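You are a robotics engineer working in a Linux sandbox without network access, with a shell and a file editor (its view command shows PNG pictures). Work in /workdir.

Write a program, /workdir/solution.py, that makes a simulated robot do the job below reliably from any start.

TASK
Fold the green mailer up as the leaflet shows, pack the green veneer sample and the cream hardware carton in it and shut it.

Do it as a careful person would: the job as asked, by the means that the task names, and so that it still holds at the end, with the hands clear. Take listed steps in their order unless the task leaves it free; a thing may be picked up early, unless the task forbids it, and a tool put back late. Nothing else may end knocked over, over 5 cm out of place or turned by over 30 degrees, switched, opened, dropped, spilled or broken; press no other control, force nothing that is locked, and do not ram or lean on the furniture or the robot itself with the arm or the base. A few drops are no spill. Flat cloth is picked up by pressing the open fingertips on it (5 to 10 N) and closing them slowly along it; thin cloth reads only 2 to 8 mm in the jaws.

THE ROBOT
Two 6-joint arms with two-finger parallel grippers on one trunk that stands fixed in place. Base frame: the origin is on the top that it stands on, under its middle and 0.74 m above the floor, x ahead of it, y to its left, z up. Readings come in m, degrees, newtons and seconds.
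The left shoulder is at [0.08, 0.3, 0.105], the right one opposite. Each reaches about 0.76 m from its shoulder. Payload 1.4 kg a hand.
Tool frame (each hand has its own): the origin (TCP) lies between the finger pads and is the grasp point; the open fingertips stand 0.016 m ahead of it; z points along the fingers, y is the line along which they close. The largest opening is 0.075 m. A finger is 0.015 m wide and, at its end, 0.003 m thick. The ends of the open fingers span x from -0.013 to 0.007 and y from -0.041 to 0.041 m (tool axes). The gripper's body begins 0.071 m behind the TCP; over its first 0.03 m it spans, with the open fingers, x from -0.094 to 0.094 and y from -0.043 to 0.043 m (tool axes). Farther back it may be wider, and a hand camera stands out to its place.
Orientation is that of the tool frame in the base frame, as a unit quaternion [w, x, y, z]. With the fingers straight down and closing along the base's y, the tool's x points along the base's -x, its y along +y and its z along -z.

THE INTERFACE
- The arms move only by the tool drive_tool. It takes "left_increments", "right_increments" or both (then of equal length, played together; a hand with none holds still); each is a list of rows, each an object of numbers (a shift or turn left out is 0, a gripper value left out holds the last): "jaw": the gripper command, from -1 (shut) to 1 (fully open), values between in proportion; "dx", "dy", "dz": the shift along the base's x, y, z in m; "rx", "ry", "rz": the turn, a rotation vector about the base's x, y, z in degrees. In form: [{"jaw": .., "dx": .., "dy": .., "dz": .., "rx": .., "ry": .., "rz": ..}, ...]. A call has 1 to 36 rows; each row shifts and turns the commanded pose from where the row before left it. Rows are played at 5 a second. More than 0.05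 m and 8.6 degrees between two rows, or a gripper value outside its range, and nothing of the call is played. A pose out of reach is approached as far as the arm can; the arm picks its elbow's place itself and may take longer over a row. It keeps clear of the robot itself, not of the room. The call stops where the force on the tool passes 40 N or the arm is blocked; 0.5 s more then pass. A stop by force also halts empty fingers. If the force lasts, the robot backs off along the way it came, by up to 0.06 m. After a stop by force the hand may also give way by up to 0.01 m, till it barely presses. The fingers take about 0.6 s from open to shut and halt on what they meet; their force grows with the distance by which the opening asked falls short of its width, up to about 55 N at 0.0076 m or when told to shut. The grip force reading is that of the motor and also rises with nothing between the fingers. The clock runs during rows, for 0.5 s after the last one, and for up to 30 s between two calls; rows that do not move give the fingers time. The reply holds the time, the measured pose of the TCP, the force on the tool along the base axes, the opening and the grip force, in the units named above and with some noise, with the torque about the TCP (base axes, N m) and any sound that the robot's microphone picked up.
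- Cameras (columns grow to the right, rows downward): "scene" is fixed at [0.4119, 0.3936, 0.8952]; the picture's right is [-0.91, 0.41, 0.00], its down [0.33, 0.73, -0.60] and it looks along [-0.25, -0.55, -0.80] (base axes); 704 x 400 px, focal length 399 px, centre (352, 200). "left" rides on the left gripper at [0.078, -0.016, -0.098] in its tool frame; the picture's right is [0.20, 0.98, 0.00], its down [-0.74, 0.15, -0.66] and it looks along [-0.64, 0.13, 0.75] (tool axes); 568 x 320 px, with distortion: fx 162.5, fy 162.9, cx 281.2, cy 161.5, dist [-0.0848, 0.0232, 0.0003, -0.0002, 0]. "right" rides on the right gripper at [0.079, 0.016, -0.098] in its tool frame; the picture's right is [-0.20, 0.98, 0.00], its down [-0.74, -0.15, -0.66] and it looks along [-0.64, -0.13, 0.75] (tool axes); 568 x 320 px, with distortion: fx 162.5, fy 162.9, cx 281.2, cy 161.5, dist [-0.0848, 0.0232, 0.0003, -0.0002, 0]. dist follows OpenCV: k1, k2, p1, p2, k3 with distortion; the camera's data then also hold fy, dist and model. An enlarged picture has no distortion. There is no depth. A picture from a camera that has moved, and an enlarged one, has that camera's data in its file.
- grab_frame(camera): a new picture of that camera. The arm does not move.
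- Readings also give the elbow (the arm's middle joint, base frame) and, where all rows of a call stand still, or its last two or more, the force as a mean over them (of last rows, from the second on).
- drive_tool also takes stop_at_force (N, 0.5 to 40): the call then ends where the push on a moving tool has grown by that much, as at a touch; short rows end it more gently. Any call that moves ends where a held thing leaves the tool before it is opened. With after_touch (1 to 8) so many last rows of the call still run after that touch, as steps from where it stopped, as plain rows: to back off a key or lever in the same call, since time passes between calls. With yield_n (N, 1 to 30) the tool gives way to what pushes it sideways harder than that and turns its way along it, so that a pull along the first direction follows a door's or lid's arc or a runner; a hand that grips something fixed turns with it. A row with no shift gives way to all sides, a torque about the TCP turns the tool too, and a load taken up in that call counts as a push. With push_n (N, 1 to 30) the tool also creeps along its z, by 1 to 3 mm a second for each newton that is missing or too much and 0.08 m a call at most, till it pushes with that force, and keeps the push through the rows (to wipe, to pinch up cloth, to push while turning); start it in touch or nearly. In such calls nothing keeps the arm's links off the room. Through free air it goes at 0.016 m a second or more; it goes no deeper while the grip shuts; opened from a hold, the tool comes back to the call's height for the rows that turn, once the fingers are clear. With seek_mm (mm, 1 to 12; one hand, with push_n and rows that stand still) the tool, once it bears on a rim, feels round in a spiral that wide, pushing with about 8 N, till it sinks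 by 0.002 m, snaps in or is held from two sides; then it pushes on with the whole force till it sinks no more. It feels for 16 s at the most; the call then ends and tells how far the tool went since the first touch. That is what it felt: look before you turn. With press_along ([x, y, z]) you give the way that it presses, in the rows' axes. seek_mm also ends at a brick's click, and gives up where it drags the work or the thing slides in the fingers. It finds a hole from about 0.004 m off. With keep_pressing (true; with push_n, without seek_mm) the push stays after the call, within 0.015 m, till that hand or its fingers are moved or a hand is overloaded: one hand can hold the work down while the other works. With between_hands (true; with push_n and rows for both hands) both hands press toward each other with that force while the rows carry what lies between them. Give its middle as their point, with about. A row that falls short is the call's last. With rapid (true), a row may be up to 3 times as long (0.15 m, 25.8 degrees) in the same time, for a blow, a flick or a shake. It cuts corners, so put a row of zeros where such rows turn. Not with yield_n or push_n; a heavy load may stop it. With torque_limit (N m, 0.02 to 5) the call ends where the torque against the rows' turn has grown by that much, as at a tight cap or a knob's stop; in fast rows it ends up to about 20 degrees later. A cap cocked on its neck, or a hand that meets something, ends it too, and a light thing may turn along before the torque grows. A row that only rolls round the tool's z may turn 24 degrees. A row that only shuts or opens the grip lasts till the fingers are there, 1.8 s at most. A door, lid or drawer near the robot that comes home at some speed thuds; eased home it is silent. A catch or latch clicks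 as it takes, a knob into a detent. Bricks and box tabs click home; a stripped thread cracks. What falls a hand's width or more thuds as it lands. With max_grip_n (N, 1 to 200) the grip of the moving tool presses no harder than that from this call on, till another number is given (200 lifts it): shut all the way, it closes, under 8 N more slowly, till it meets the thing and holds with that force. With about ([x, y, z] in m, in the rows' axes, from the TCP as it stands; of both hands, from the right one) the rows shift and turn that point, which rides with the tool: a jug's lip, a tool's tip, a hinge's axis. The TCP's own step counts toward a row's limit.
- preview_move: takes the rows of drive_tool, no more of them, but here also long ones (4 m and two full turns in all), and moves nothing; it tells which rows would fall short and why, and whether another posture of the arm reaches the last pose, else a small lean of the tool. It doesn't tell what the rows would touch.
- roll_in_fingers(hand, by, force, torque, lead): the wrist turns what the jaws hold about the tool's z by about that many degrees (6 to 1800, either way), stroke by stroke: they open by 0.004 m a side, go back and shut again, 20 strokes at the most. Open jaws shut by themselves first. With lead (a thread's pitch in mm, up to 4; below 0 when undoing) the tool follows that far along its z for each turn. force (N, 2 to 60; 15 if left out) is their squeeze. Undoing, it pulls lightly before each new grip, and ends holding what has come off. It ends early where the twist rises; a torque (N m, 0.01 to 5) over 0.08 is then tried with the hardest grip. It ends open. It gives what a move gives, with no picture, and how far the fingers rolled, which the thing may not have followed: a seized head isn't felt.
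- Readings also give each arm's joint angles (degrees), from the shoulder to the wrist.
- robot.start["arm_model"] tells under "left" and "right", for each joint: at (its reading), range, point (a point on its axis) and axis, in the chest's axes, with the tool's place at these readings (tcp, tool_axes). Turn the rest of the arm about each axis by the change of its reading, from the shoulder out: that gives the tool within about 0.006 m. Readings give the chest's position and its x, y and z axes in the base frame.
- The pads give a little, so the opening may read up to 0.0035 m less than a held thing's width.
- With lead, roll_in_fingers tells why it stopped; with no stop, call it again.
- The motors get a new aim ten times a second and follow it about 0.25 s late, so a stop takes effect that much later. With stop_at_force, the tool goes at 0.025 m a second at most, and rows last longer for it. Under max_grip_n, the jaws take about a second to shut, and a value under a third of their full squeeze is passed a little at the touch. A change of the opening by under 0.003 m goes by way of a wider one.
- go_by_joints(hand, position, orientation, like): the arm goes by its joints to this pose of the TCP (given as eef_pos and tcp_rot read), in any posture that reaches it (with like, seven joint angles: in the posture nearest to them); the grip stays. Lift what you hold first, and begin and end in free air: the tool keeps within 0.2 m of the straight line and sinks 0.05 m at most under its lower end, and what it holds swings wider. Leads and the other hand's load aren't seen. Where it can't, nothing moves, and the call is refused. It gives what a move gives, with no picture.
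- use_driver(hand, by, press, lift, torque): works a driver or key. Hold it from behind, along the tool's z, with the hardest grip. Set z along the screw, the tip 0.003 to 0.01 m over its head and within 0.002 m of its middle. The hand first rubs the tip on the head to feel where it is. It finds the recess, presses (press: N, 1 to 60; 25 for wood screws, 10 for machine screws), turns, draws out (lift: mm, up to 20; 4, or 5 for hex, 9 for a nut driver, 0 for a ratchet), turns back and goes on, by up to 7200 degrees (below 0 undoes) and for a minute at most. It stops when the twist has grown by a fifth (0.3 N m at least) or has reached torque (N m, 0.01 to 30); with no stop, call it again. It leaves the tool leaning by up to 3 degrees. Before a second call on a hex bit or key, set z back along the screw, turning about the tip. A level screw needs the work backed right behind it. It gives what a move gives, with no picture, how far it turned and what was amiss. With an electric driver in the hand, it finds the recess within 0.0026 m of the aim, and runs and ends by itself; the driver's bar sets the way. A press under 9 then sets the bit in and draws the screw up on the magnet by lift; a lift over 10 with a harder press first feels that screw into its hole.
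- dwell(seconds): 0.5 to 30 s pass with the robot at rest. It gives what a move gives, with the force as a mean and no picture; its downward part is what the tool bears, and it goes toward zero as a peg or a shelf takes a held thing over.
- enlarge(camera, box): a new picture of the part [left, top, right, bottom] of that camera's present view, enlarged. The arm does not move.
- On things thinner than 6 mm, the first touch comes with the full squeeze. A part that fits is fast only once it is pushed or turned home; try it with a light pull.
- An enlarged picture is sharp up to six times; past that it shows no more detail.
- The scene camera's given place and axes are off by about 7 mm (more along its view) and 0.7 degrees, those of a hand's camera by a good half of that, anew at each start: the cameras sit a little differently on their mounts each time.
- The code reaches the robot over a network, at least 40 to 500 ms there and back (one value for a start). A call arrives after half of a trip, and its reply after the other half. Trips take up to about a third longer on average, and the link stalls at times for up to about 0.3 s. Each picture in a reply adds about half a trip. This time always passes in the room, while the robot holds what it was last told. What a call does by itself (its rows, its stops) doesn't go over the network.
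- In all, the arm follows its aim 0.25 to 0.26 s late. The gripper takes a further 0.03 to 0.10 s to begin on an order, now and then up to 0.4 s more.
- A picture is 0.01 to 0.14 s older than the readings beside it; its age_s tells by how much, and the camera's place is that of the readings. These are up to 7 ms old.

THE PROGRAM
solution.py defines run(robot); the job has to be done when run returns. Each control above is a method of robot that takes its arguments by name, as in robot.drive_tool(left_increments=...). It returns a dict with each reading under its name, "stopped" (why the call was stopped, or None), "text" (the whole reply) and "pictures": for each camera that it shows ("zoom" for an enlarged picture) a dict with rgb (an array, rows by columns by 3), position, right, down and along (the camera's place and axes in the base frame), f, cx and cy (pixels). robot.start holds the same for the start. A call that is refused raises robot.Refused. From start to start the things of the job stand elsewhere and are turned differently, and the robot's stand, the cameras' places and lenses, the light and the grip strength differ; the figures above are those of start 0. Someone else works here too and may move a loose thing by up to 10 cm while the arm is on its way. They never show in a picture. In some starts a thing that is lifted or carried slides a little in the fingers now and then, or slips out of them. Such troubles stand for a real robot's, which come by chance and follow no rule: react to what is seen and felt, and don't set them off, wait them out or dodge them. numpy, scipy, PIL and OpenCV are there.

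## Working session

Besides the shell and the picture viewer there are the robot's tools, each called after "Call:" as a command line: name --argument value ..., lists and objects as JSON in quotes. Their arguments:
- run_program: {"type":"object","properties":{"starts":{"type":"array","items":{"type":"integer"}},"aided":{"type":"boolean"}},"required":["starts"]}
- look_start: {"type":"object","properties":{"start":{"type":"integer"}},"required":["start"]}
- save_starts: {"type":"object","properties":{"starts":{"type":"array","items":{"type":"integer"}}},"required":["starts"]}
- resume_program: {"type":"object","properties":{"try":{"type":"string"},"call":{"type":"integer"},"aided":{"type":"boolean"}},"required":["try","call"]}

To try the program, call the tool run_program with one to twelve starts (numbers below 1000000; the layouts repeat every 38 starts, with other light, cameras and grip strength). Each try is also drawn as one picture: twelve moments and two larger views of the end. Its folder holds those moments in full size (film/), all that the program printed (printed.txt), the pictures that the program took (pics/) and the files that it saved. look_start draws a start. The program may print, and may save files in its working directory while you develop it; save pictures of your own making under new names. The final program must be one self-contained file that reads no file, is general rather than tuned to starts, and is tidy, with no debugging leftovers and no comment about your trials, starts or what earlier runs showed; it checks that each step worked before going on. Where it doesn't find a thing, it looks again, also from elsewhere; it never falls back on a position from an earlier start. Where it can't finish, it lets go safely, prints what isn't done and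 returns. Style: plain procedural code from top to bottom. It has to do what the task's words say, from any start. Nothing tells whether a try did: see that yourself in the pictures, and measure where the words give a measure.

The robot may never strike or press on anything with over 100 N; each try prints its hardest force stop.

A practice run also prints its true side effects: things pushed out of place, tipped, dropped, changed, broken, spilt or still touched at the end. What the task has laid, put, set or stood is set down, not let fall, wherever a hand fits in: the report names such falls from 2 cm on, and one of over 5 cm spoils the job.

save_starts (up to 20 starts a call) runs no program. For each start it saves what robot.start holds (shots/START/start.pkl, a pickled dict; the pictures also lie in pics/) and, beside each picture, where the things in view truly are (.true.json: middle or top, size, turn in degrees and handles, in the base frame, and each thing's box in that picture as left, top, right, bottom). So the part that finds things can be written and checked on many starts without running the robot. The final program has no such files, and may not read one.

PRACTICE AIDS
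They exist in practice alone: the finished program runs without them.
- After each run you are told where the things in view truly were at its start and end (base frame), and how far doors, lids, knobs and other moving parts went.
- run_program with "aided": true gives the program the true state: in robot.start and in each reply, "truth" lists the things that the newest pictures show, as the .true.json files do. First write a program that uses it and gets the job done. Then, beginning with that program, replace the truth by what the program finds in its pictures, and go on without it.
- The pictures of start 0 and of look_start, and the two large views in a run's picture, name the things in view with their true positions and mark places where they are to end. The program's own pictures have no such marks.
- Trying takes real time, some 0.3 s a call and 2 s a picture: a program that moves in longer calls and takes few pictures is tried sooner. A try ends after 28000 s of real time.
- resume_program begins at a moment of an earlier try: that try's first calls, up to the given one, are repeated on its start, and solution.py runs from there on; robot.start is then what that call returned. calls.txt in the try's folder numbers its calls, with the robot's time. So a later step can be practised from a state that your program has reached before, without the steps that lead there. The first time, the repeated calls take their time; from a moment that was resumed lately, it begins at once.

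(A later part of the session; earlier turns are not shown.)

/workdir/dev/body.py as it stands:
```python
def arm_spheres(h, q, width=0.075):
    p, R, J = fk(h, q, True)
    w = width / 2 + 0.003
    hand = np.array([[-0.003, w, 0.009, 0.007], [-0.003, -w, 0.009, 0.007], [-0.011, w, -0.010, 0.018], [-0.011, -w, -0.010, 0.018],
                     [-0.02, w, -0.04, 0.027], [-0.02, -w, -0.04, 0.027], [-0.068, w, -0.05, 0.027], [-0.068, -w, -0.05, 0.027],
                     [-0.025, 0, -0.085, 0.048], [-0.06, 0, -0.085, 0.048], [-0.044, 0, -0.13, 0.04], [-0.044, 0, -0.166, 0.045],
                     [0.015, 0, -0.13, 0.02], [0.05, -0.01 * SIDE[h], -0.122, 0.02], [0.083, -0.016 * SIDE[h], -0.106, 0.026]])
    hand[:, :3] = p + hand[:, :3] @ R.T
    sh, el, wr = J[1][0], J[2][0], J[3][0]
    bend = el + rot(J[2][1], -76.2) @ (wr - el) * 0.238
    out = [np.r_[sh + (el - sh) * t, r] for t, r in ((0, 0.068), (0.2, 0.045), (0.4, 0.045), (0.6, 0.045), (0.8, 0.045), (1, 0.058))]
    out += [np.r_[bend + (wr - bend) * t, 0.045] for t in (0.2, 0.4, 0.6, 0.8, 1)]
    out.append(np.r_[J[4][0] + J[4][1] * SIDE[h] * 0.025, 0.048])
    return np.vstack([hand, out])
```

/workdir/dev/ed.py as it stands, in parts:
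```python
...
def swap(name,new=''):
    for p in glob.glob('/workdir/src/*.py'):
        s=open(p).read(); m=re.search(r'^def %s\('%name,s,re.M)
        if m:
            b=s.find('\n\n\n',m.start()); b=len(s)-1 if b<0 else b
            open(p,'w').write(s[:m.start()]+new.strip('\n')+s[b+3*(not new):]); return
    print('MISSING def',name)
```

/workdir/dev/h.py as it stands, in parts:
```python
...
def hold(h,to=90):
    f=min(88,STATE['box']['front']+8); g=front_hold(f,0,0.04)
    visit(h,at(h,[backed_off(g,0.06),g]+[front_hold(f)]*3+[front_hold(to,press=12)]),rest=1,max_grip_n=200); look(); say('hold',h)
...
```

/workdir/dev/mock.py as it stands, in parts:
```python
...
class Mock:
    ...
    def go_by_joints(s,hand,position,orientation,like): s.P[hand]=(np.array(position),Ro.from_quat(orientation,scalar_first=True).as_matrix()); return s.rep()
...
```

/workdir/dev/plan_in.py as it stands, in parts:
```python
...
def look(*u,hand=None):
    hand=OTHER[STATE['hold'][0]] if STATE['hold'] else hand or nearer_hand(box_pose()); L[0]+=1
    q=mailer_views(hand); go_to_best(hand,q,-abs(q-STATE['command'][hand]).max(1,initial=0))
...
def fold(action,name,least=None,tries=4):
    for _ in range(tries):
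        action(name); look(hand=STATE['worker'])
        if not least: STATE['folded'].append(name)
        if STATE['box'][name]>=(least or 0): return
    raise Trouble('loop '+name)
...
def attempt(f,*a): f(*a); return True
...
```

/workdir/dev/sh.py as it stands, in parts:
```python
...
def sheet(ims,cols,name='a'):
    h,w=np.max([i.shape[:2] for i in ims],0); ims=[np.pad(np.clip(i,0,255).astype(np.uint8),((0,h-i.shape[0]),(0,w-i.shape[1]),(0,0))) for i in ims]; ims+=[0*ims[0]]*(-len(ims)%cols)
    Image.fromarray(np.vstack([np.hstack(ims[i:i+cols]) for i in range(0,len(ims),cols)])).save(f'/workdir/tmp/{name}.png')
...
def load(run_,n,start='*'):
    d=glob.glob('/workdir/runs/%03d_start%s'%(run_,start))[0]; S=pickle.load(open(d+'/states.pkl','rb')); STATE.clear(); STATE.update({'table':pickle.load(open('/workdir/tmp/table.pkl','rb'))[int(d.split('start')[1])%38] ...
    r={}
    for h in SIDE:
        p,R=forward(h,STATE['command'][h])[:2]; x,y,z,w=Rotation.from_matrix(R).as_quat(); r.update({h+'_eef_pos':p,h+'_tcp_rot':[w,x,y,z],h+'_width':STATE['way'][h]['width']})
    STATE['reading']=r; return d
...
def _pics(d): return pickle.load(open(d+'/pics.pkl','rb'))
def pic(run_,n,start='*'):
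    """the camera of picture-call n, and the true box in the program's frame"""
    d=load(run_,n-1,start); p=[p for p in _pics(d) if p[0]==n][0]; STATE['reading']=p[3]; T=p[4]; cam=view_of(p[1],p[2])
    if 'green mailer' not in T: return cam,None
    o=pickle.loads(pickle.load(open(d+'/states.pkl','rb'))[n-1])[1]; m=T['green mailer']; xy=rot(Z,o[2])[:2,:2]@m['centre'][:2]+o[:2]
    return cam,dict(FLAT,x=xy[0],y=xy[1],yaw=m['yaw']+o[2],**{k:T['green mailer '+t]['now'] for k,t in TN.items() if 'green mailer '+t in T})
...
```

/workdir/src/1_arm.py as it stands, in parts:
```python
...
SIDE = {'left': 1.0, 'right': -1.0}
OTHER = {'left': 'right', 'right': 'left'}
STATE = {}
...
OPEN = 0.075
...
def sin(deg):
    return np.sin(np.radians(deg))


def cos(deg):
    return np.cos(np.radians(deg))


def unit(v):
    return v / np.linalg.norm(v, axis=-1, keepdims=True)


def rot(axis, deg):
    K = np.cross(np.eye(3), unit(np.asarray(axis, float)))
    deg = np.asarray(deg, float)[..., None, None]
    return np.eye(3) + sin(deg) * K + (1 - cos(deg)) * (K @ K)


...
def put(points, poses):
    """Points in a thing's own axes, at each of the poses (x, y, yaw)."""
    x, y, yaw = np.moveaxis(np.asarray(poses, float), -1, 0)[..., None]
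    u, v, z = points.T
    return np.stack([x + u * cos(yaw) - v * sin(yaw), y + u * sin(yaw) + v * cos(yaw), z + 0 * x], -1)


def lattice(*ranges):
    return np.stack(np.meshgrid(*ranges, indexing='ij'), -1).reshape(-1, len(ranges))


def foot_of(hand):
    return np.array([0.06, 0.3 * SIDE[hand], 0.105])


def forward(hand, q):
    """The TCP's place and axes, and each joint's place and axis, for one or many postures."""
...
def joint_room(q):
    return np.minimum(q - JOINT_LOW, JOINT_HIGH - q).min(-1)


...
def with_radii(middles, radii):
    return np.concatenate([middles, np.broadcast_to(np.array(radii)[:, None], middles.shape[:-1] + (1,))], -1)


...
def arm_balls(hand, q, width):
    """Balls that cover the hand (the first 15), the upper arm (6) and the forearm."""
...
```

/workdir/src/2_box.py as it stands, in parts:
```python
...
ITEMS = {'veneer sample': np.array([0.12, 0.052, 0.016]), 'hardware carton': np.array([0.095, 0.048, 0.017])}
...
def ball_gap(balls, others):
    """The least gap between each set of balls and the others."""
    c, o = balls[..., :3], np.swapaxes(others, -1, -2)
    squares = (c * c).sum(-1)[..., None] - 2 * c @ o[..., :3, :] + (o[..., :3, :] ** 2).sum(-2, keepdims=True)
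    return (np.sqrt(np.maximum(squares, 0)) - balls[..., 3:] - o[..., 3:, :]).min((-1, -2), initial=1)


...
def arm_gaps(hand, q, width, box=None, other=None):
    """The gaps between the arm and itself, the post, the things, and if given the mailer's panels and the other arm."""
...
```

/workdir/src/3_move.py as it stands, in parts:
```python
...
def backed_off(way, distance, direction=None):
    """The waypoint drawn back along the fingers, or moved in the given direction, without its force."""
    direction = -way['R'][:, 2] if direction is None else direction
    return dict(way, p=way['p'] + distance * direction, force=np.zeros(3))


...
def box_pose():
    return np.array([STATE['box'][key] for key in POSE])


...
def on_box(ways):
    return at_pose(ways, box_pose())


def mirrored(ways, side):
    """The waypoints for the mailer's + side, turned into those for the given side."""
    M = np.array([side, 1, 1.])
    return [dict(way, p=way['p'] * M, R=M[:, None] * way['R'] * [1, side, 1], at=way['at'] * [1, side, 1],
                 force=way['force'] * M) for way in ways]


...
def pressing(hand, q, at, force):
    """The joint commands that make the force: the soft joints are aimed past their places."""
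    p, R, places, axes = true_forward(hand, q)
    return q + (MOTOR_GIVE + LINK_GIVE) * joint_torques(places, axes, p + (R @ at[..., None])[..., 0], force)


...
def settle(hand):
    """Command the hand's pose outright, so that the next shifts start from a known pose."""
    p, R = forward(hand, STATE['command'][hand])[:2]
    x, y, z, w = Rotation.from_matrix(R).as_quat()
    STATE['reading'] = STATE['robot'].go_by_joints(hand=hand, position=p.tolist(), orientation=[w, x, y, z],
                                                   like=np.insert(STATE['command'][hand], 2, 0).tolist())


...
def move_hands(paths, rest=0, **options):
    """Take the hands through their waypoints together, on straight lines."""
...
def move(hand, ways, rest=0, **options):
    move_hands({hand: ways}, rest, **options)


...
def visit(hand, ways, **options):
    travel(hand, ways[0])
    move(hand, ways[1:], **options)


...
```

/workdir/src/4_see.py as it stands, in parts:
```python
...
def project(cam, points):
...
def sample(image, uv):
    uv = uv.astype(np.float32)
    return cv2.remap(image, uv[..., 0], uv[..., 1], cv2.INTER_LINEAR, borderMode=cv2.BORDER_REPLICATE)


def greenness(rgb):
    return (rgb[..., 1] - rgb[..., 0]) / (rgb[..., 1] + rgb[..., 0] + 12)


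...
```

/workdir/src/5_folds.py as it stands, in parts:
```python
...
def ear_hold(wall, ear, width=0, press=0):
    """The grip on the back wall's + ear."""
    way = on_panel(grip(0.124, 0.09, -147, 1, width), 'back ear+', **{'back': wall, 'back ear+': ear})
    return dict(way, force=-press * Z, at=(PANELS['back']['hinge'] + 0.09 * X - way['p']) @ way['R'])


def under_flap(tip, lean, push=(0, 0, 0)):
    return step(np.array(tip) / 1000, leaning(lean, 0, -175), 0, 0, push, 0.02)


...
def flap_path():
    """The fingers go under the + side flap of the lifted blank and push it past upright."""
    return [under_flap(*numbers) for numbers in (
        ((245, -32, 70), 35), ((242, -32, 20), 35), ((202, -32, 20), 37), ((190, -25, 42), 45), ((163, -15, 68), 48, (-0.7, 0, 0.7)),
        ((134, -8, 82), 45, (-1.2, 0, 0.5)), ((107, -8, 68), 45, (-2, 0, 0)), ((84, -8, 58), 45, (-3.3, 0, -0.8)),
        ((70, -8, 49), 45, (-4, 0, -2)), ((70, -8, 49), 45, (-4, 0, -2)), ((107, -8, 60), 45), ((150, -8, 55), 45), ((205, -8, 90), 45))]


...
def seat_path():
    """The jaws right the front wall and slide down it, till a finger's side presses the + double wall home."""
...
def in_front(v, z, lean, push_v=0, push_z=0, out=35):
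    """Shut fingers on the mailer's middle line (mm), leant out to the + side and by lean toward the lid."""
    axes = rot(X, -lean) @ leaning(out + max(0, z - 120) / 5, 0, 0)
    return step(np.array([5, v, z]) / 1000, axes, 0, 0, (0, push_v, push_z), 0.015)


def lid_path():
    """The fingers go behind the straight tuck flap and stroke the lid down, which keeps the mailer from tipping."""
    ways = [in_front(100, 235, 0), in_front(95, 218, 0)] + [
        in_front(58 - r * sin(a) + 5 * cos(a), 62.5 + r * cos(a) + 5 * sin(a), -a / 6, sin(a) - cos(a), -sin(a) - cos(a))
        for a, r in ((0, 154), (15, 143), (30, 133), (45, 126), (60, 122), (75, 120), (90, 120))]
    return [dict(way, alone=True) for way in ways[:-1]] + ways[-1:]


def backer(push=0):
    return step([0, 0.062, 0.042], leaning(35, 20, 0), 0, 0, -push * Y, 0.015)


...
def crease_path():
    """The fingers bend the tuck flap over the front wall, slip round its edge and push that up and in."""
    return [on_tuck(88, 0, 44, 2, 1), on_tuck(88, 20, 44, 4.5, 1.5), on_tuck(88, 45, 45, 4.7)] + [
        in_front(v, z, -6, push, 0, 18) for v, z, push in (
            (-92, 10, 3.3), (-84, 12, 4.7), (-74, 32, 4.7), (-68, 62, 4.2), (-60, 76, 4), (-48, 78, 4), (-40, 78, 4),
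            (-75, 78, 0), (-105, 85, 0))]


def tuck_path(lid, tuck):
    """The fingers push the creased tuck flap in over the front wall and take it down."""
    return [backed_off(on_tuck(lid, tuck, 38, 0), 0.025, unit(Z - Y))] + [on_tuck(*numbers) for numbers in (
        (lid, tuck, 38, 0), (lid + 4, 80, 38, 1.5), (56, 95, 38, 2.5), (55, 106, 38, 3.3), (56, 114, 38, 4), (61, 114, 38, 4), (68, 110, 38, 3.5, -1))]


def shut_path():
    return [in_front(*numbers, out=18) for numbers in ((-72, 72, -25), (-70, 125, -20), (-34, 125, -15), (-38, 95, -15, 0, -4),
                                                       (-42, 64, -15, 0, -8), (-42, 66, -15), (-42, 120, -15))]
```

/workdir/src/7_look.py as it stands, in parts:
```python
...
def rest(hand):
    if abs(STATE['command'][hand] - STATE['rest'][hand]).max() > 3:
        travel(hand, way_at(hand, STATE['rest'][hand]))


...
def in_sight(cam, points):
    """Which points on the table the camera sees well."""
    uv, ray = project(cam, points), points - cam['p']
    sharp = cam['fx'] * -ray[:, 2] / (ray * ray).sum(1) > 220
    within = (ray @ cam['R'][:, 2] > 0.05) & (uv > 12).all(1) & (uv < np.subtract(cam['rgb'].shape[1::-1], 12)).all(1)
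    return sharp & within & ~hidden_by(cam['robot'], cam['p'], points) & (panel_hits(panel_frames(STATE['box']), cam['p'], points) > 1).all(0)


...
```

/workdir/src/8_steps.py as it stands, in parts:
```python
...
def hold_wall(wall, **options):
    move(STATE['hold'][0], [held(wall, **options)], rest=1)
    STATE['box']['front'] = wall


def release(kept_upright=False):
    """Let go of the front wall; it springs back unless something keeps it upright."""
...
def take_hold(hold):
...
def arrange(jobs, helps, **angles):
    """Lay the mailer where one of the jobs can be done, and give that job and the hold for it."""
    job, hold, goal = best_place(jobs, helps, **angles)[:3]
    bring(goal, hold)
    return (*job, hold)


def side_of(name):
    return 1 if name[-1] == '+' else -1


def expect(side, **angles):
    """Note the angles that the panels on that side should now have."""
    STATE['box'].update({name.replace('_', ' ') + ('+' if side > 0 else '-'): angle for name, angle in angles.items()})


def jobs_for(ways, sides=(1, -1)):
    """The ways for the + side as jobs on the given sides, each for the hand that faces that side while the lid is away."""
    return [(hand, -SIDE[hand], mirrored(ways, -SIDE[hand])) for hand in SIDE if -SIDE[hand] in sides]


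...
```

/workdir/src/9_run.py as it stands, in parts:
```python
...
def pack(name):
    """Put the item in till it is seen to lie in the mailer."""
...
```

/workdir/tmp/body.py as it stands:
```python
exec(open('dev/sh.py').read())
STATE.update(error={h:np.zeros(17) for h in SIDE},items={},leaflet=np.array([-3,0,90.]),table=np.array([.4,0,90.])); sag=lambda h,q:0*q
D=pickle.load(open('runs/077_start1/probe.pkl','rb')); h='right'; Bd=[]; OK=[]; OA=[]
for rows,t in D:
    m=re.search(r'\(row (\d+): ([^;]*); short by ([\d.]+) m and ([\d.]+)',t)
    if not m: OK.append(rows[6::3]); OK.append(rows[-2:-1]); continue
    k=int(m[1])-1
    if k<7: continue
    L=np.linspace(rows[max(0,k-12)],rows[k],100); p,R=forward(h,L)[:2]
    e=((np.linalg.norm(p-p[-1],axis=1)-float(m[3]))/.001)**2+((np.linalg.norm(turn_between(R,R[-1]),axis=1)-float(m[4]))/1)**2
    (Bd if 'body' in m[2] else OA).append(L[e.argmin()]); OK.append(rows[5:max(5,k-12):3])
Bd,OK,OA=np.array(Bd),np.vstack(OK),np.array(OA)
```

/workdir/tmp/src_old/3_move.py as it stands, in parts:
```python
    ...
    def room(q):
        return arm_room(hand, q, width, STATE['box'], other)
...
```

```bash
cd /workdir && cat > tmp/t.py <<'E'
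exec(open('tmp/body.py').read())
from scipy.optimize import least_squares
OK=OK[arm_gaps(h,OK,OPEN)[:,:4].min(1)<0.022]; OK=OK[::2]
Q=np.vstack([Bd,OK]); nb=len(Bd); print(nb,len(OK))
def prep(Q):
    p,R,pl,ax=forward(h,Q); return p,R,pl,ax,rot(Z,Q[:,0]),arm_balls(h,Q,OPEN)[:,20:26]
F0=np.array([[-2,3,9,7],[-11,3,-10,18],[-20,3,-40,27],[-68,3,-50,27]]); T0=np.array([[-25,0,-85,48],[-60,0,-85,48],[-44,0,-130,40],[-44,0,-166,45],[15,0,-130,20],[50,10,-122,20],[83,16,-106,24]])
# foot box half x, half y, top, round; swivel x,z,r ; upper arm radii; post radii; motor offset, radius
O0=np.array([35,100,20,15, 60,60, 55,35,35,35,35, 50,70,28, 65,48])
x0=np.r_[F0.ravel(),T0.ravel(),O0].astype(float)
def G(x,P,w=37.5):
    p,R,pl,ax,sw,fore=P; x=x/1000; F=x[:16].reshape(4,4)+[0,w/1000,0,0]; T=np.vstack([F,F*[1,-1,1,1],x[16:44].reshape(7,4)]); o=x[44:]
    B=with_radii(p[:,None]+T[:,:3]@R.swapaxes(1,2),T[:,3]); M=with_radii((pl[:,4]-o[14]*ax[:,4])[:,None],[o[15]]); B=np.concatenate([B,M],1); A=np.concatenate([B,fore],1)
    U=with_radii(pl[:,1,None]+(pl[:,2]-pl[:,1])[:,None]*np.linspace(0,1,6)[:5,None],o[6:11])
    c=B[...,:3]-foot_of(h)*[1,1,0]; plate=np.linalg.norm(np.maximum(abs(c)-o[:3],0),axis=-1)-o[3]-B[...,3]
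    col=np.hypot(np.maximum(np.hypot(c[...,0],c[...,1])-o[4],0),np.maximum(c[...,2]-o[5],0))-B[...,3]
    r=np.hypot(A[...,0],A[...,1]); post=np.minimum(r-o[13],np.hypot(np.maximum(r-o[11],0),np.maximum(A[...,2]-o[12],0)))-A[...,3]
    return 1000*np.stack([ball_gap(B,U),plate.min(1),col.min(1),post.min(1)],1)
P=prep(Q)
def res(x): g=G(x,P).min(1); return np.r_[g[:nb],np.minimum(g[nb:],0),(x-x0)*np.r_[[.6]*44,[.1]*16]]
x=least_squares(res,x0,loss='soft_l1',f_scale=6,max_nfev=40).x.round()
print(x[:44].reshape(-1,4).astype(int).tolist(),x[44:]); g=G(x,P)
for k in range(4):
    s=g[:nb].argmin(1)==k; print(k,s.sum(),np.percentile(g[:nb][s,k],[0,5,25,50,75,95,100]).round() if s.any() else '',np.percentile(g[nb:,k],[0,1]).round())
q=np.array([[62,2,141,40,142,0],[75,-10,145,21,110,1.],[153,13,118,66,157,-58]]); print(G(x,prep(q),0).round(),G(x,prep(q)).round())
E
time python3 tmp/t.py
```

```text
609 2354
[[13, 5, 19, 1], [-14, 10, -5, 1], [2, 16, -59, 1], [-74, 23, -61, 1], [-28, 4, -91, 25], [-65, 5, -79, 12], [-60, 1, -129, 11], [-41, -1, -158, 17], [14, 5, -118, 4], [53, 12, -131, 2], [93, 19, -107, 2]] [ 58. 123.  85.  -1.  42.  60.  55.  50.  45.  35.  35.  59. 116.   6.  57.  12.]
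0 210 [-9. -4. -1.  0.  2.  6. 13.] [-29.  -1.]
1 257 [-11.  -1.   0.   0.   0.   0.  11.] [-10.  -1.]
2 2 [-1. -1. -1. -1. -1. -1. -1.] [ 5. 34.]
3 140 [-33.  -3.  -1.  -1.   5.  53. 117.] [-14.  -4.]
[[ 15.  12.  54. 119.]
 [ 56.  -1.  77.  78.]
 [146. 150. 229.  42.]] [[ 15.  12.  54. 119.]
 [ 56.  -1.  77.  57.]
 [146. 114. 193.  32.]]
real	0m20.347s
user	0m20.100s
sys	0m0.212s
```

```bash
cd /workdir && cat >> tmp/t.py <<'E'
s=g[:nb].min(1)>14; B=arm_balls(h,Bd[s],OPEN); print(s.sum())
for q,b in list(zip(Bd[s],B))[:14]: j=np.hypot(b[:,0],b[:,1]).argmin(); k=b[:,1].argmax(); print(q.round().astype(int),j,(1000*b[j,:3]).round().astype(int),k,(1000*b[k,:3]).round().astype(int))
E
python3 tmp/t.py | tail -15
```

```text
23
[67 42 95 -2 42 97] 21 [167 -46 304] 0 [132 270  73]
[ 82  30 100  24 144  88] 23 [104   1 285] 0 [249 184  48]
[ 76  37  89   9 103  49] 22 [133 -15 306] 0 [191 283  39]
[ 79  20 114 -10  42  49] 14 [  5  33 146] 3 [ 58 183 181]
[ 68   0 117  52  35  66] 4 [  7 -16 146] 0 [ 15  54 186]
[ 78  -3  92  78  58 106] 5 [ -3 -19 248] 0 [ 16  63 244]
[ 83   3 117 -19  53  75] 13 [ -1  35 273] 0 [-30 175 291]
[ 66  39 103 -29  15  18] 14 [147  71  34] 7 [183 221 106]
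[ 74   6 135 -39  12 102] 6 [ 19  31 165] 3 [ 61  96 218]
[ 87 -19 131   9 107  38] 14 [  3 -24 158] 0 [ 74 102 176]
[ 86   5 101  10  53  66] 13 [-12  40 306] 0 [-53 177 295]
[ 81   5 124  -8  22 -64] 3 [-10  43 194] 4 [-10 161 175]
[ 78  22 109   2  59 -55] 23 [114 -38 299] 4 [127 231  68]
[ 87  29  98   4  24 -60] 23 [ 74   3 295] 4 [-53 244 116]
```

```bash
cd /workdir && cat > tmp/t2.py <<'E'
exec(open('dev/sh.py').read())
ims=[]
for n in (0,1,2,3,4,5,8,12):
    p=pickle.load(open(f'shots/{n}/start.pkl','rb'))['pictures']['scene']; im=np.ascontiguousarray(p['rgb']).astype(np.uint8)
    for lean,c in((0,(255,0,0)),(-.32,(255,255,0))):
        for z in np.arange(0.05,.9,.05):
            r=np.array([lean*(z-.05),0,z])-p['position']; d=r@p['along']
            if d>.05: cv2.circle(im,(int(p['cx']+p['f']*(r@p['right'])/d),int(p['cy']+p['f']*(r@p['down'])/d)),3,c,-1)
    ims.append(cv2.resize(im,None,fx=.45,fy=.45,interpolation=cv2.INTER_AREA))
sheet(ims,4)
E
python3 tmp/t2.py
```

```text
(no output)
```

View /workdir/tmp/a.png

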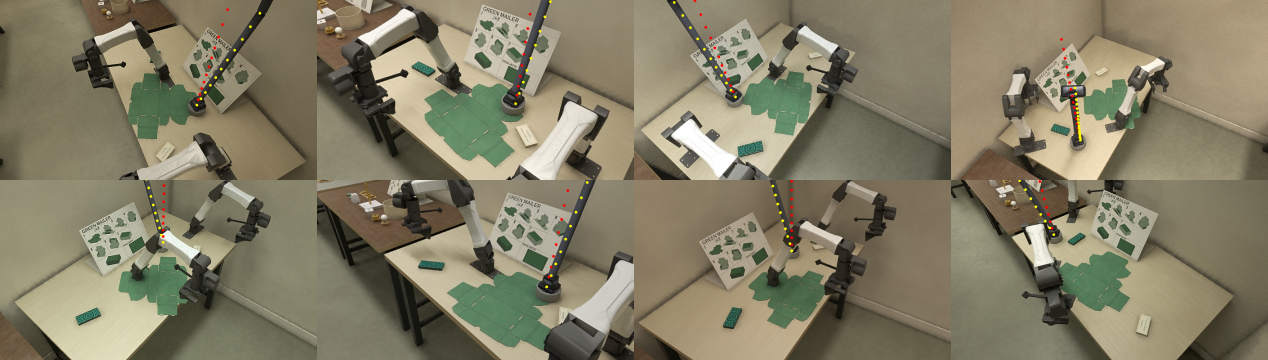

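```bash
cd /workdir && python3 - <<'E'
s=open('tmp/t.py').read().split('s=g[:nb].min(1)>14')[0]
s=s.replace("Q=np.vstack([Bd,OK])","Bd=Bd[arm_balls(h,Bd,OPEN)[:,:,1].max(1)<.17]; Bd=np.vstack([Bd,[[153,10,117,67,157,-58]]]); Q=np.vstack([Bd,OK])")
s=s.replace("post=np.minimum(r-o[13],","post=np.minimum(np.hypot((A[...,0]+.3*(A[...,2]-.05))*.958,A[...,1])-o[13],")
s=s.replace("[.6]*44,[.1]*16","[float(sys.argv[1])]*44,[.1]*14,[float(sys.argv[1])]*2")
open('tmp/t.py','w').write(s)
E
python3 tmp/t.py .6; python3 tmp/t.py 300
```

```text
589 2354
[[1, 3, 7, 1], [-5, 5, -17, 1], [-1, 13, -57, 2], [-78, 18, -55, 1], [-28, 7, -86, 26], [-63, -1, -102, 15], [-35, -2, -132, 11], [-46, 0, -168, 19], [13, 7, -122, 1], [54, 12, -116, 2], [89, 19, -108, 1]] [ 61. 126.  78.  -1.  61.  29.  58.  54.  49.  35.  35.  62.  90.  38.  67.  17.]
0 221 [-9. -4. -1.  1.  3.  7. 16.] [-31.  -1.]
1 244 [-18.  -1.   0.   0.   0.   1.   8.] [-2.  0.]
2 3 [-1. -1. -1. -1. -1. -0. -0.] [-1. 33.]
3 121 [-20.  -5.  -1.  -1.   2.   9.  21.] [-9. -1.]
[[ 16.  16.  69. 120.]
 [ 56.   0.  67.  73.]
 [148. 146. 223.  20.]] [[ 16.  16.  69. 120.]
 [ 56.   0.  67.  62.]
 [148. 115. 188.  22.]]
589 2354
[[-2, 3, 9, 7], [-11, 3, -10, 18], [-20, 3, -40, 27], [-68, 3, -50, 27], [-25, 0, -85, 48], [-60, 0, -85, 48], [-44, 0, -130, 40], [-44, 0, -166, 45], [15, 0, -130, 20], [50, 10, -122, 20], [83, 16, -106, 24]] [ 68. 133.  86. -25.  40.  60.  41.  35.  32.  35.  35.  44.  62.  27.  65.  48.]
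0 223 [-17.  -7.  -2.   1.   6.  13.  20.] [-22.  -4.]
1 248 [-21.  -6.  -2.   1.   4.   8.  12.] [-23.   1.]
2 3 [-1. -1.  1.  3.  4.  5.  5.] [-8. 22.]
3 115 [-20. -11.  -2.   3.   9.  15.  25.] [-23.  -2.]
[[ 17.  11.  43. 123.]
 [ 55.   1.  66.  79.]
 [130. 141. 208.  25.]] [[ 17.  11.  43. 123.]
 [ 55.   1.  66.  68.]
 [130. 115. 191.  27.]]
```

```bash
cd /workdir && ./lt 74 4 359-391; ./lt 74 0 386-445; ./lt 74 8 325-342 401-429; cat > tmp/t2.py <<'E'
exec(open('dev/sh.py').read())
f=lambda p:cv2.resize(np.array(Image.open(p).convert('RGB')),(420,300),interpolation=cv2.INTER_AREA)
sheet([f('runs/074_start5/t315.png'),cv2.resize(pic(74,326,5)[0]['rgb'],(530,300)),f('runs/074_start4/t407.png')],3)
E
python3 tmp/t2.py
```

```text
>#359 fold_wing wing-; plan l13(27,2,-66) 1 125; .361 ta483 r[-1 1 3]F[0 -1 1]w2; .362 br500 r[-5 -2 3]F[0 -1 0]w2; l#365 l 0.90 M27,2,-66 e0,-2,0; .366 fo716 r[-3 0 1]F[-3 0 10]w2; .368 fo717 l[0 0 0]F[-2 1 0]w6 L=5 w-=172; .369 fo719 l[3 0 1]F[2 0 0]w34 w-=92; l#372 l 0.92 M27,2,-65 e-2,-3,0 L=1; >#372 fold_wing wing+; plan r13(26,5,-96) -1 125; .374 br500 r[-1 2 3]F[1 -1 0]w2; l#377 l 0.90 M26,5,-95 e-1,-2,0; .378 re473 r[1 -1 -2]F[-1 0 -1]w40; l#382 l 0.89 M26,5,-95 e-1,-1,0; .384 ta483 l[1 0 1]F[-1 0 1]w2; .385 fo716 l[-2 0 -1]F[1 0 7]w2; .387 fo717 r[2 0 0]F[2 1 0]w6 L=3 w+=172; .388 fo719 r[-1 3 2]F[0 0 0]w34 w+=92; l#391 r 0.90 M26,5,-95 e-2,0,0 L=1; >#391 shut_lid; plan l13(26,4,-95) 1 125
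l#386 l 0.83 M27,1,-67 e-1,-1,-1; >#386 fold_wing wing+; plan r13(27,3,-108) -1 125; .388 br500 r[9 6 5]F[2 0 0]w2; l#391 l 0.89 M28,2,-109 e-1,-2,-1; .393 br500 r[3 11 5]F[1 0 2]w2; l#396 l 0.89 M27,2,-110 e-1,-2,0; .397 re473 r[2 4 0]F[1 0 -1]w40; l#401 l 0.87 M27,2,-110 e-1,-2,0; .403 ta483 l[0 2 1]F[1 -1 2]w2; .404 fo716 l[-1 1 -1]F[0 0 11]w2; .406 fo717 r[7 9 2]F[2 1 1]w0 w+=17; .407 fo719 r[1 6 3]F[-1 1 0]w34; l#410 r 0.71 M27,3,-108 e-3,2,-1; >#410 fold_wing wing+; plan r13(27,4,-107) -1 125; .411 fo716 l[-4 0 -1]F[-1 0 12]w2; .413 fo717 r[4 3 0]F[0 0 -1]w6 w+=172; .414 fo719 r[2 6 4]F[-1 0 0]w34 w+=91; l#417 r 0.86 M27,3,-109 e-3,4,-1; >#417 shut_lid; plan r13(27,3,-90) -1 125; .419 br500 l[0 2 1]F[0 1 0]w2; l#422 r 0.85 M27,2,-91 e0,1,-1; .423 re473 l[2 0 -4]F[1 0 -1]w40; l#426 r 0.91 M27,2,-91 e0,0,-1; .429 sh733 r[2 7 7]F[0 1 2]w0 L=87; l#432 l 0.86 M27,2,-92 e0,-2,0; .434 sh736 l[1 1 -3]F[1 1 2]w0 i-=98; .435 sh737 r[3 7 5]F[0 1 -1]w0 L=80; .439 sh738 r[3 1 -2]F[-1 0 0]w0 L=92 T=88; .440 sh739 l[2 -1 -1]F[1 0 -1]w0; l#443 l 0.91 M27,1,-86 e1,-1,0; END#445 t1117 real1817 F90 B90 L92 T88 o+90 t+90 i+90 fe+90 be+90 w+91 o-90 t-81 i-98 fe-90 be-90 w-91; cpu99 go_by 14:18 drive 297:1542 grab_ 79:96 enlar 55:55
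loc#327 v [5 -62 111] e [-9 2 2]; .329 mo807 r[-1 -1 1]F[0 -1 1]w52; .330 mo812 r[-3 -2 -5]F[0 1 -1]w52; ! 331 stopped in row 3 (right hand): the held thing left the tool; TROUBLE#333 the load has slipped out of the jaws move_item>carry>travel>play; state; .337 le518 l[1 0 0]F[0 0 -1]w75; l#340 r 0.88 M27,5,-107 e-1,2,0; in True; >#342 put_in; plan l13(29,5,-54) 1 125
l#401 r 0.89 M26,3,-107 e1,1,0; >#401 shut_lid; plan r13(27,3,-78) -1 125; .403 br500 l[-1 0 1]F[1 1 -1]w2; l#406 r 0.90 M25,3,-78 e1,3,0; .407 re473 l[-2 0 -2]F[-1 -1 -1]w40; l#410 r 0.91 M25,3,-78 e0,2,0; .413 sh733 r[-1 7 6]F[0 -1 2]w0 L=88; l#416 l 0.87 M25,3,-78 e-3,0,0; .418 sh736 l[-1 2 0]F[1 2 0]w0; .419 sh737 r[-2 5 2]F[2 -1 0]w0 L=81; .423 sh738 r[0 1 -1]F[0 0 0]w0 L=91 T=88; .424 sh739 l[0 -1 -1]F[-1 0 0]w0; l#427 l 0.77 M25,3,-75 e0,-1,0; END#429 t1110 real1629 F89 B91 L91 T88 o+90 t+92 i+88 fe+90 be+90 w+91 o-90 t-81 i-99 fe-90 be-90 w-91; cpu94 go_by 10:9 drive 288:1367 grab_ 78:96 enlar 53:57Traceback (most recent call last):
  File "/workdir/tmp/t2.py", line 3, in <module>
    sheet([f('runs/074_start5/t315.png'),cv2.resize(pic(74,326,5)[0]['rgb'],(530,300)),f('runs/074_start4/t407.png')],3)
           ~^^^^^^^^^^^^^^^^^^^^^^^^^^^^
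  File "/workdir/tmp/t2.py", line 2, in <lambda>
    f=lambda p:cv2.resize(np.array(Image.open(p).convert('RGB')),(420,300),interpolation=cv2.INTER_AREA)
                                   ~~~~~~~~~~^^^
    fp = builtins.open(filename, "rb")
FileNotFoundError: [Errno 2] No such file or directory: 'runs/074_start5/t315.png'
```

View /workdir/tmp/a.png

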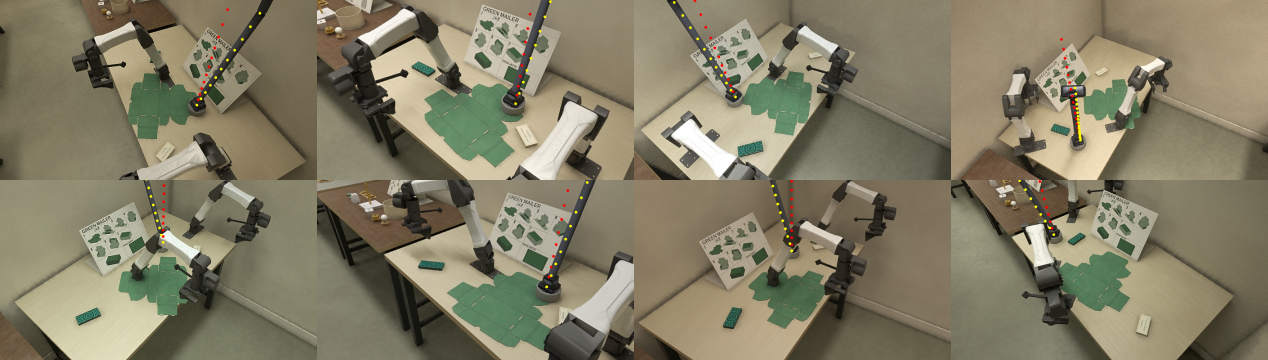

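```bash
cd /workdir && grep -n "def find_item" -A42 src/4b_find.py | cut -d- -f2- | grep -v '^$'; grep -n "def greenness" -A4 src/4*.py | cut -d- -f3-; cat > tmp/t2.py <<'E'
exec(open('dev/sh.py').read())
ims=[]
for r,s in((73,2),(74,0),(74,4),(74,5),(74,8)):
    d=load(r,300,s)
    for p in _pics(d):
        if 'lies_in_mailer' in p[5]:
            cam,b=pic(r,p[0],s); c=project(cam,np.array([[*box_pose()[:2],.03]]))[0].astype(int); im=np.pad(cam['rgb'],((80,80),(80,80),(0,0)))[c[1]:c[1]+160,c[0]:c[0]+160]
            ims.append(cv2.resize(im,None,fx=1.5,fy=1.5))
sheet(ims,5)
E
python3 tmp/t2.py
```

```text
109:def find_item(cam, name, spots):
    """The item's pose near one of the spots, known by the four edges of its top and by its colour; None if it is not there."""
    if not len(spots):
        return None
    size, image = ITEMS[name], np.log(cam['rgb'] + 15)
    normals = np.array([X, Y, -X, -Y])[:, None]
    rim = (normals / 2 + np.cross(Z, normals) * np.linspace(-0.42, 0.42, 7)[:, None] + Z) * size
    slope = np.linalg.norm(np.gradient(image, axis=(0, 1)), axis=(0, 3))
    busy = np.log(cv2.GaussianBlur(np.minimum(slope, 0.1), (0, 0), 1.5) + 0.005)
    def at(picture, points, poses):
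        values = sample(picture, project(cam, put(points.reshape(-1, 3), poses)))
        return values.reshape(len(poses), 4, 7, -1).mean(2)
    def outlined(poses):
        edge, inside, around = (np.sort(at(busy, points, poses)[..., 0], 1) for points in (rim, rim * [0.5, 0.4, 1], rim + 0.025 * normals))
        return 0.8 * edge @ [0.4, 0.3, 0.2, 0.1] + 0.2 * inside.mean(1) - around @ [0.3, 0.3, 0.3, 0.1]
    def tinted(poses):
        around = at(image, rim + 0.025 * normals, poses)
        ground = np.median(around, 1, keepdims=True)
        even = np.sort(abs(around - ground).max(2), 1)[:, 2] < 0.35
        r, g, b = (at(image, rim * [0.6, 0.6, 1], poses) - ground).T
        if name == 'veneer sample':
            return even & ((g - r).mean(0) > 0.1) & ((b - r).mean(0) > 0.7 * (g - r).mean(0))
        return even & (abs(g - r).max(0) < 0.09) & (abs(r - 0.2).max(0) < 0.35)
    def edges(poses):
        contrast = np.linalg.norm(at(image, rim + 0.0016 * normals, poses) - at(image, rim - 0.0016 * normals, poses), axis=2)
        return np.log(np.minimum(np.sort(contrast, 1), 0.4) + 0.01) @ [0.4, 0.3, 0.2, 0.1]
    poses = (spots[:, None] * [1, 1, 0] + lattice([0, 0.01], [0, 0.01], range(0, 180, 15))).reshape(-1, 3)
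    pose, plainness = best_pose(lambda poses: outlined(poses) + 3 * tinted(poses) - 3, poses, (0.01, 0.01, 15), 40)
    poses = pose + lattice(*[np.arange(-5, 6)] * 3) * [0.002, 0.002, 2]
    pose = best_pose(lambda poses: edges(poses) + 2 * outlined(poses), poses, (0.002, 0.002, 2))[0]
    return pose if plainness + edges(pose[None])[0] > -1.1 else None
src/4_see.py:70:def greenness(rgb):
    return (rgb[..., 1] - rgb[..., 0]) / (rgb[..., 1] + rgb[..., 0] + 12)


def outline_in_view(frames, cam):
```

View /workdir/tmp/a.png

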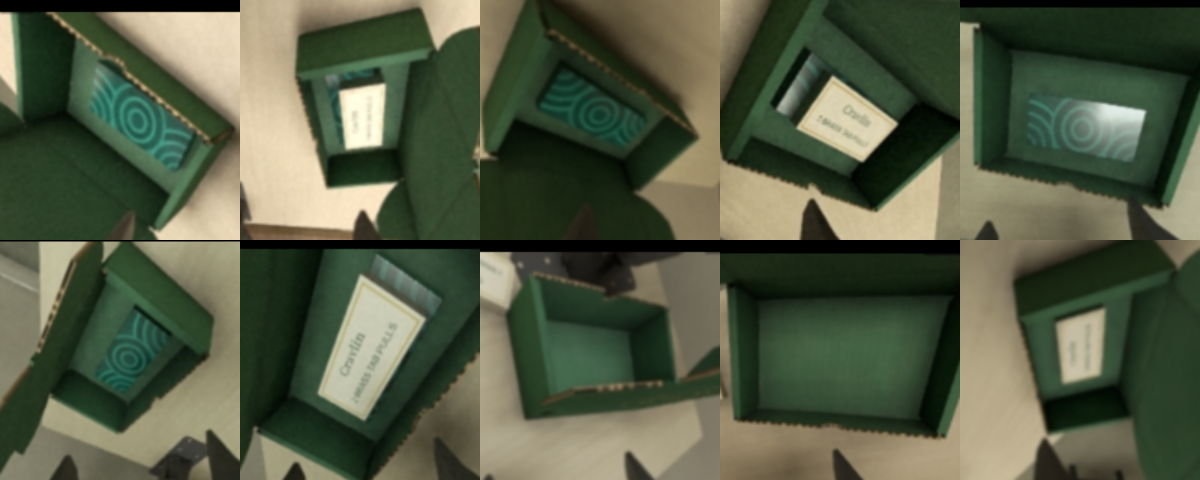

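```bash
cd /workdir
./ed <<'E'
sub('2',"""POST = np.array([[0, 0, z, 0.05 if z < 0.1 else 0.028] for z in np.arange(0.02, 0.9, 0.03)])
FEET = np.vstack([with_radii(foot_of(hand) + lattice([0], [-0.065, 0, 0.065], [-0.09]), [0.05, 0.06, 0.05]) for hand in SIDE])
""","""POST = np.array([[min(0, 0.015 - 0.3 * z), 0, z, 0.052 if z < 0.1 else 0.04] for z in np.arange(0.02, 0.9, 0.03)])
HULL = np.array([[1, 40, 7, 1], [1, -40, 7, 1], [-1, 50, -57, 2], [-1, -50, -57, 2], [-78, 55, -55, 1], [-78, -55, -55, 1],
                 [-28, -7, -86, 26], [-63, 0, -102, 15], [-46, 0, -168, 19], [54, -12, -116, 2], [89, -19, -108, 1]]) / 1000
""")
sub('2',"""def arm_gaps(""",'''def body_gap(hand, q):
    """How far the hand's corners keep from the upper arm and from the arms' feet, beyond what the robot itself allows."""
    p, R, places, axes = forward(hand, q)
    motor = places[..., 4:5, :] + 0.067 * SIDE[hand] * axes[..., 4:5, :]
    corners = np.concatenate([p[..., None, :] + HULL[:, :3] * [1, SIDE[hand], 1] @ np.swapaxes(R, -1, -2), motor], -2)
    radii = np.r_[HULL[:, 3], 0.017]
    upper = with_radii(np.linspace(places[..., 1, :], places[..., 2, :], 6, axis=-2)[..., :5, :], [0.063, 0.06, 0.055, 0.045, 0.04])
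    beyond = np.maximum(abs(np.where(Y, abs(corners), corners) - [0.06, 0.3, 0]) - [0.062, 0.127, 0.08], 0)
    return np.minimum(ball_gap(with_radii(corners, radii), upper), (np.linalg.norm(beyond, axis=-1) - radii).min(-1))


def arm_gaps(''',
"""    own = np.linalg.norm(c[..., :15, None, :] - c[..., None, 15:20, :], axis=-1)
""","",
"""[(own - r[..., :15, None] - r[..., None, 15:20]).min((-1, -2)) + 0.01,
            ball_gap(balls[..., :15, :], FEET), ahead - 0.04,""","[body_gap(hand, q), ahead - 0.04,")
sub('6',"""            room[live] = np.min([room[live], joint_room(q), joint_room(pressing(hand, q, way['at'], turns[live] @ way['force'])),
""","""            aim = pressing(hand, q, way['at'], turns[live] @ way['force'])
            room[live] = np.min([room[live], joint_room(q), joint_room(aim), 1000 * body_gap(hand, aim),
""")
sub('3',"""    STATE['reading'] = STATE['robot'].go_by_joints(hand=hand, position=p.tolist(), orientation=[w, x, y, z],
                                                   like""","""    with suppress(STATE['robot'].Refused):
        STATE['reading'] = STATE['robot'].go_by_joints(hand=hand, position=p.tolist(), orientation=[w, x, y, z],
                                                       like""")
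sub('9',"""    STATE['hold'] = None


def att""","""    STATE['hold'] = None
    for hand in SIDE:
        settle(hand)


def att""")
swap('flap_path','''def flap_path():
    """The fingers go under the + side flap of the lifted blank and push it well past upright."""
    stages = [((245, -32, 70), 35), ((242, -32, 20), 35), ((202, -32, 20), 37), ((190, -25, 42), 45), ((163, -15, 68), 48, (-0.7, 0, 0.7)),
              ((134, -8, 82), 45, (-1.2, 0, 0.5)), ((107, -8, 68), 45, (-2, 0, 0)), ((84, -8, 58), 45, (-3.3, 0, -0.8))]
    stages += [((70, -8, 49), 45, (-4.2, 0, -2.3))] * 6 + [((107, -8, 60), 45), ((150, -8, 55), 45), ((205, -8, 90), 45)]
    return [under_flap(*numbers) for numbers in stages]
''')
sub('5',"-16 * Z)]","-15 * Z)]","outer, -18 * Z)","outer, -17 * Z)","[(a, 18) for","[(a, 17) for")
sub('8',"""    ways = mirrored(path, side)
    take_hold(hold)
    hold_wall(68, press=8)""","""    ways = mirrored(path, side)
    if STATE['box']['back'] < 48:
        release()
        rest(hand)
        look(hand=hold[0])
        visit(hold[0], on_box(ear_ways(side, 74, 60)), max_grip_n=200)
        look('front', 'back', hand=hold[0])
    take_hold(hold)
    hold_wall(68, press=8)""",
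"def ear_ways(side):","def ear_ways(side, top=89, end=86):","ear_hold(86, 85, 0.016)","ear_hold(end, 85, 0.016)","ear_hold(89, 85, press=10)","ear_hold(top, 85, press=10)",
"""    visit(hand, on_box(mirrored(seat_path(), side)), max_grip_n=200)
    expect(side, top=93, inner=87)
""","""

def seat_wall(name):
    hand, side, ways, _ = arrange(jobs_for(seat_path(), [side_of(name)]), lambda hold, side: [])
    if STATE['hold'] and STATE['hold'][0] == hand:
        release()
    visit(hand, on_box(ways), max_grip_n=200)
    expect(side, top=91, inner=89)
""")
swap('lid_path','''def lid_path(lid):
    """The fingers go behind the straight tuck flap and stroke the lid down, which keeps the mailer from tipping."""
    down = [(a, r, 1) for a, r in ((0, 154), (15, 143), (30, 133), (45, 126), (60, 122), (75, 120), (90, 120), (90, 120)) if a > lid - 15]
    stages = [(down[0][0] - 14, 177, 0), (down[0][0] - 13, 160, 0)] + down + [(70, 122, 0), (50, 128, 0), (28, 145, 0)]
    return [dict(in_front(58 - r * sin(a) + 5 * cos(a), 62.5 + r * cos(a) + 5 * sin(a), -max(a, 0) / 6,
                          push * (sin(a) - cos(a)), -push * (sin(a) + cos(a))), alone=True) for a, r, push in stages]
''')
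swap('shut_lid','''def lay_lid(name):
    """Lay the lid over, at a place where it can be shut too."""
    if STATE['box'][name] < 15:
        paths = lid_path(0) + crease_path() + tuck_path(52, 66) + shut_path()
        STATE['worker'] = arrange(jobs_for(paths), lambda hold, side: mirrored(backing_path(), -side), lid=88)[0]
        release()
        look(hand=STATE['worker'])
    hand = STATE['worker']
    rest(OTHER[hand])
    visit(hand, on_box(mirrored(lid_path(STATE['box'][name]), -SIDE[hand])))
    STATE['box'][name] = 48


def shut_lid(name):
    """One hand creases the tuck flap and tucks it in, while the other backs the mailer."""
    hand, lid, tuck = STATE['worker'], STATE['box'][name], STATE['box']['tuck']
    other, side = OTHER[hand], -SIDE[hand]
    if tuck < 45:
        start = [on_tuck(angle, 0, 44, 1.2 * (angle > lid + 10)) for angle in np.linspace(lid - 14, 86, 5)]
        path = crease_path() + tuck_path(52, 66) + shut_path()
    else:
        path = tuck_path(lid, tuck) + shut_path()
        start = path[:1]
    path = [way for way in path for _ in range(3)]
    backing = on_box(mirrored(backing_path() + [backer(way['force'][1]) for way in path], -side))
    rest(other)
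    visit(hand, on_box(mirrored(start + start[-1:], side)))
    visit(other, backing[:2])
    move_hands({hand: on_box(mirrored(path, side)), other: backing[2:]})
    move(other, backing[:1])
    STATE['box'].update(lid=90, tuck=90)
''')
sub('5',"""def on_tuck(""","""def backing_path():
    return [backed_off(backer(), 0.06, unit(Y + 3 * Z)), backer()]


def on_tuck(""")
sub('9',"""    fold(shut_lid, 'lid', 80)""","""    fold(lay_lid, 'lid', 38)
    fold(shut_lid, 'lid', 80)""",
"""    for name in ITEMS:
        pack(name)""","""    for tag in (second, first):
        attempt(seat_wall, 'outer' + tag)
        look(hand=STATE['worker'])
    for name in ITEMS:
        pack(name)""",
"""            look(name, hand=STATE['worker'])
        else:
            look(name, 'front', 'back')""","""            look(*unsure, hand=STATE['worker'])
        else:
            look(*unsure, 'front', 'back')""",
"""    while STATE['box'][name] < least if""","""    unsure = (name, 'tuck') if name == 'lid' else (name,)
    while STATE['box'][name] < least if""")
E
cat > tmp/t2.py <<'E'
exec(open('dev/sh.py').read())
for r,s in((73,2),(74,0),(74,4),(74,5),(74,8)):
    d=load(r,300,s)
    for p in _pics(d):
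        if 'lies_in_mailer' in p[5]:
            cam,b=pic(r,p[0],s); top=0.019+0.017*len(STATE['packed'])
            points = put(lattice(np.linspace(-0.035, 0.035, 24), np.linspace(-0.015, 0.015, 8), [top]), box_pose()); ok=in_sight(cam,points); uv=project(cam,points[None])
            g=np.log(cam['rgb'][...,1]+15); busy=abs(cv2.GaussianBlur(g,(0,0),1)-cv2.GaussianBlur(g,(0,0),3))
            c=sample(cam['rgb'],uv)[0,ok]; print(s,p[0],ok.sum(),'%.3f'%np.median(sample(busy,uv)[0,ok]),'%.2f'%np.mean((greenness(c)<.03)&(c[:,0]>1.04*c[:,2])))
E
python3 tmp/t2.py
```

```text
2 369 192 0.061 0.00
2 387 192 0.027 1.00
0 340 192 0.050 0.00
0 367 192 0.028 1.00
4 319 192 0.033 0.00
4 337 192 0.042 0.00
4 359 192 0.023 1.00
5 326 192 0.006 0.00
8 342 192 0.004 0.00
8 368 192 0.040 0.85
```

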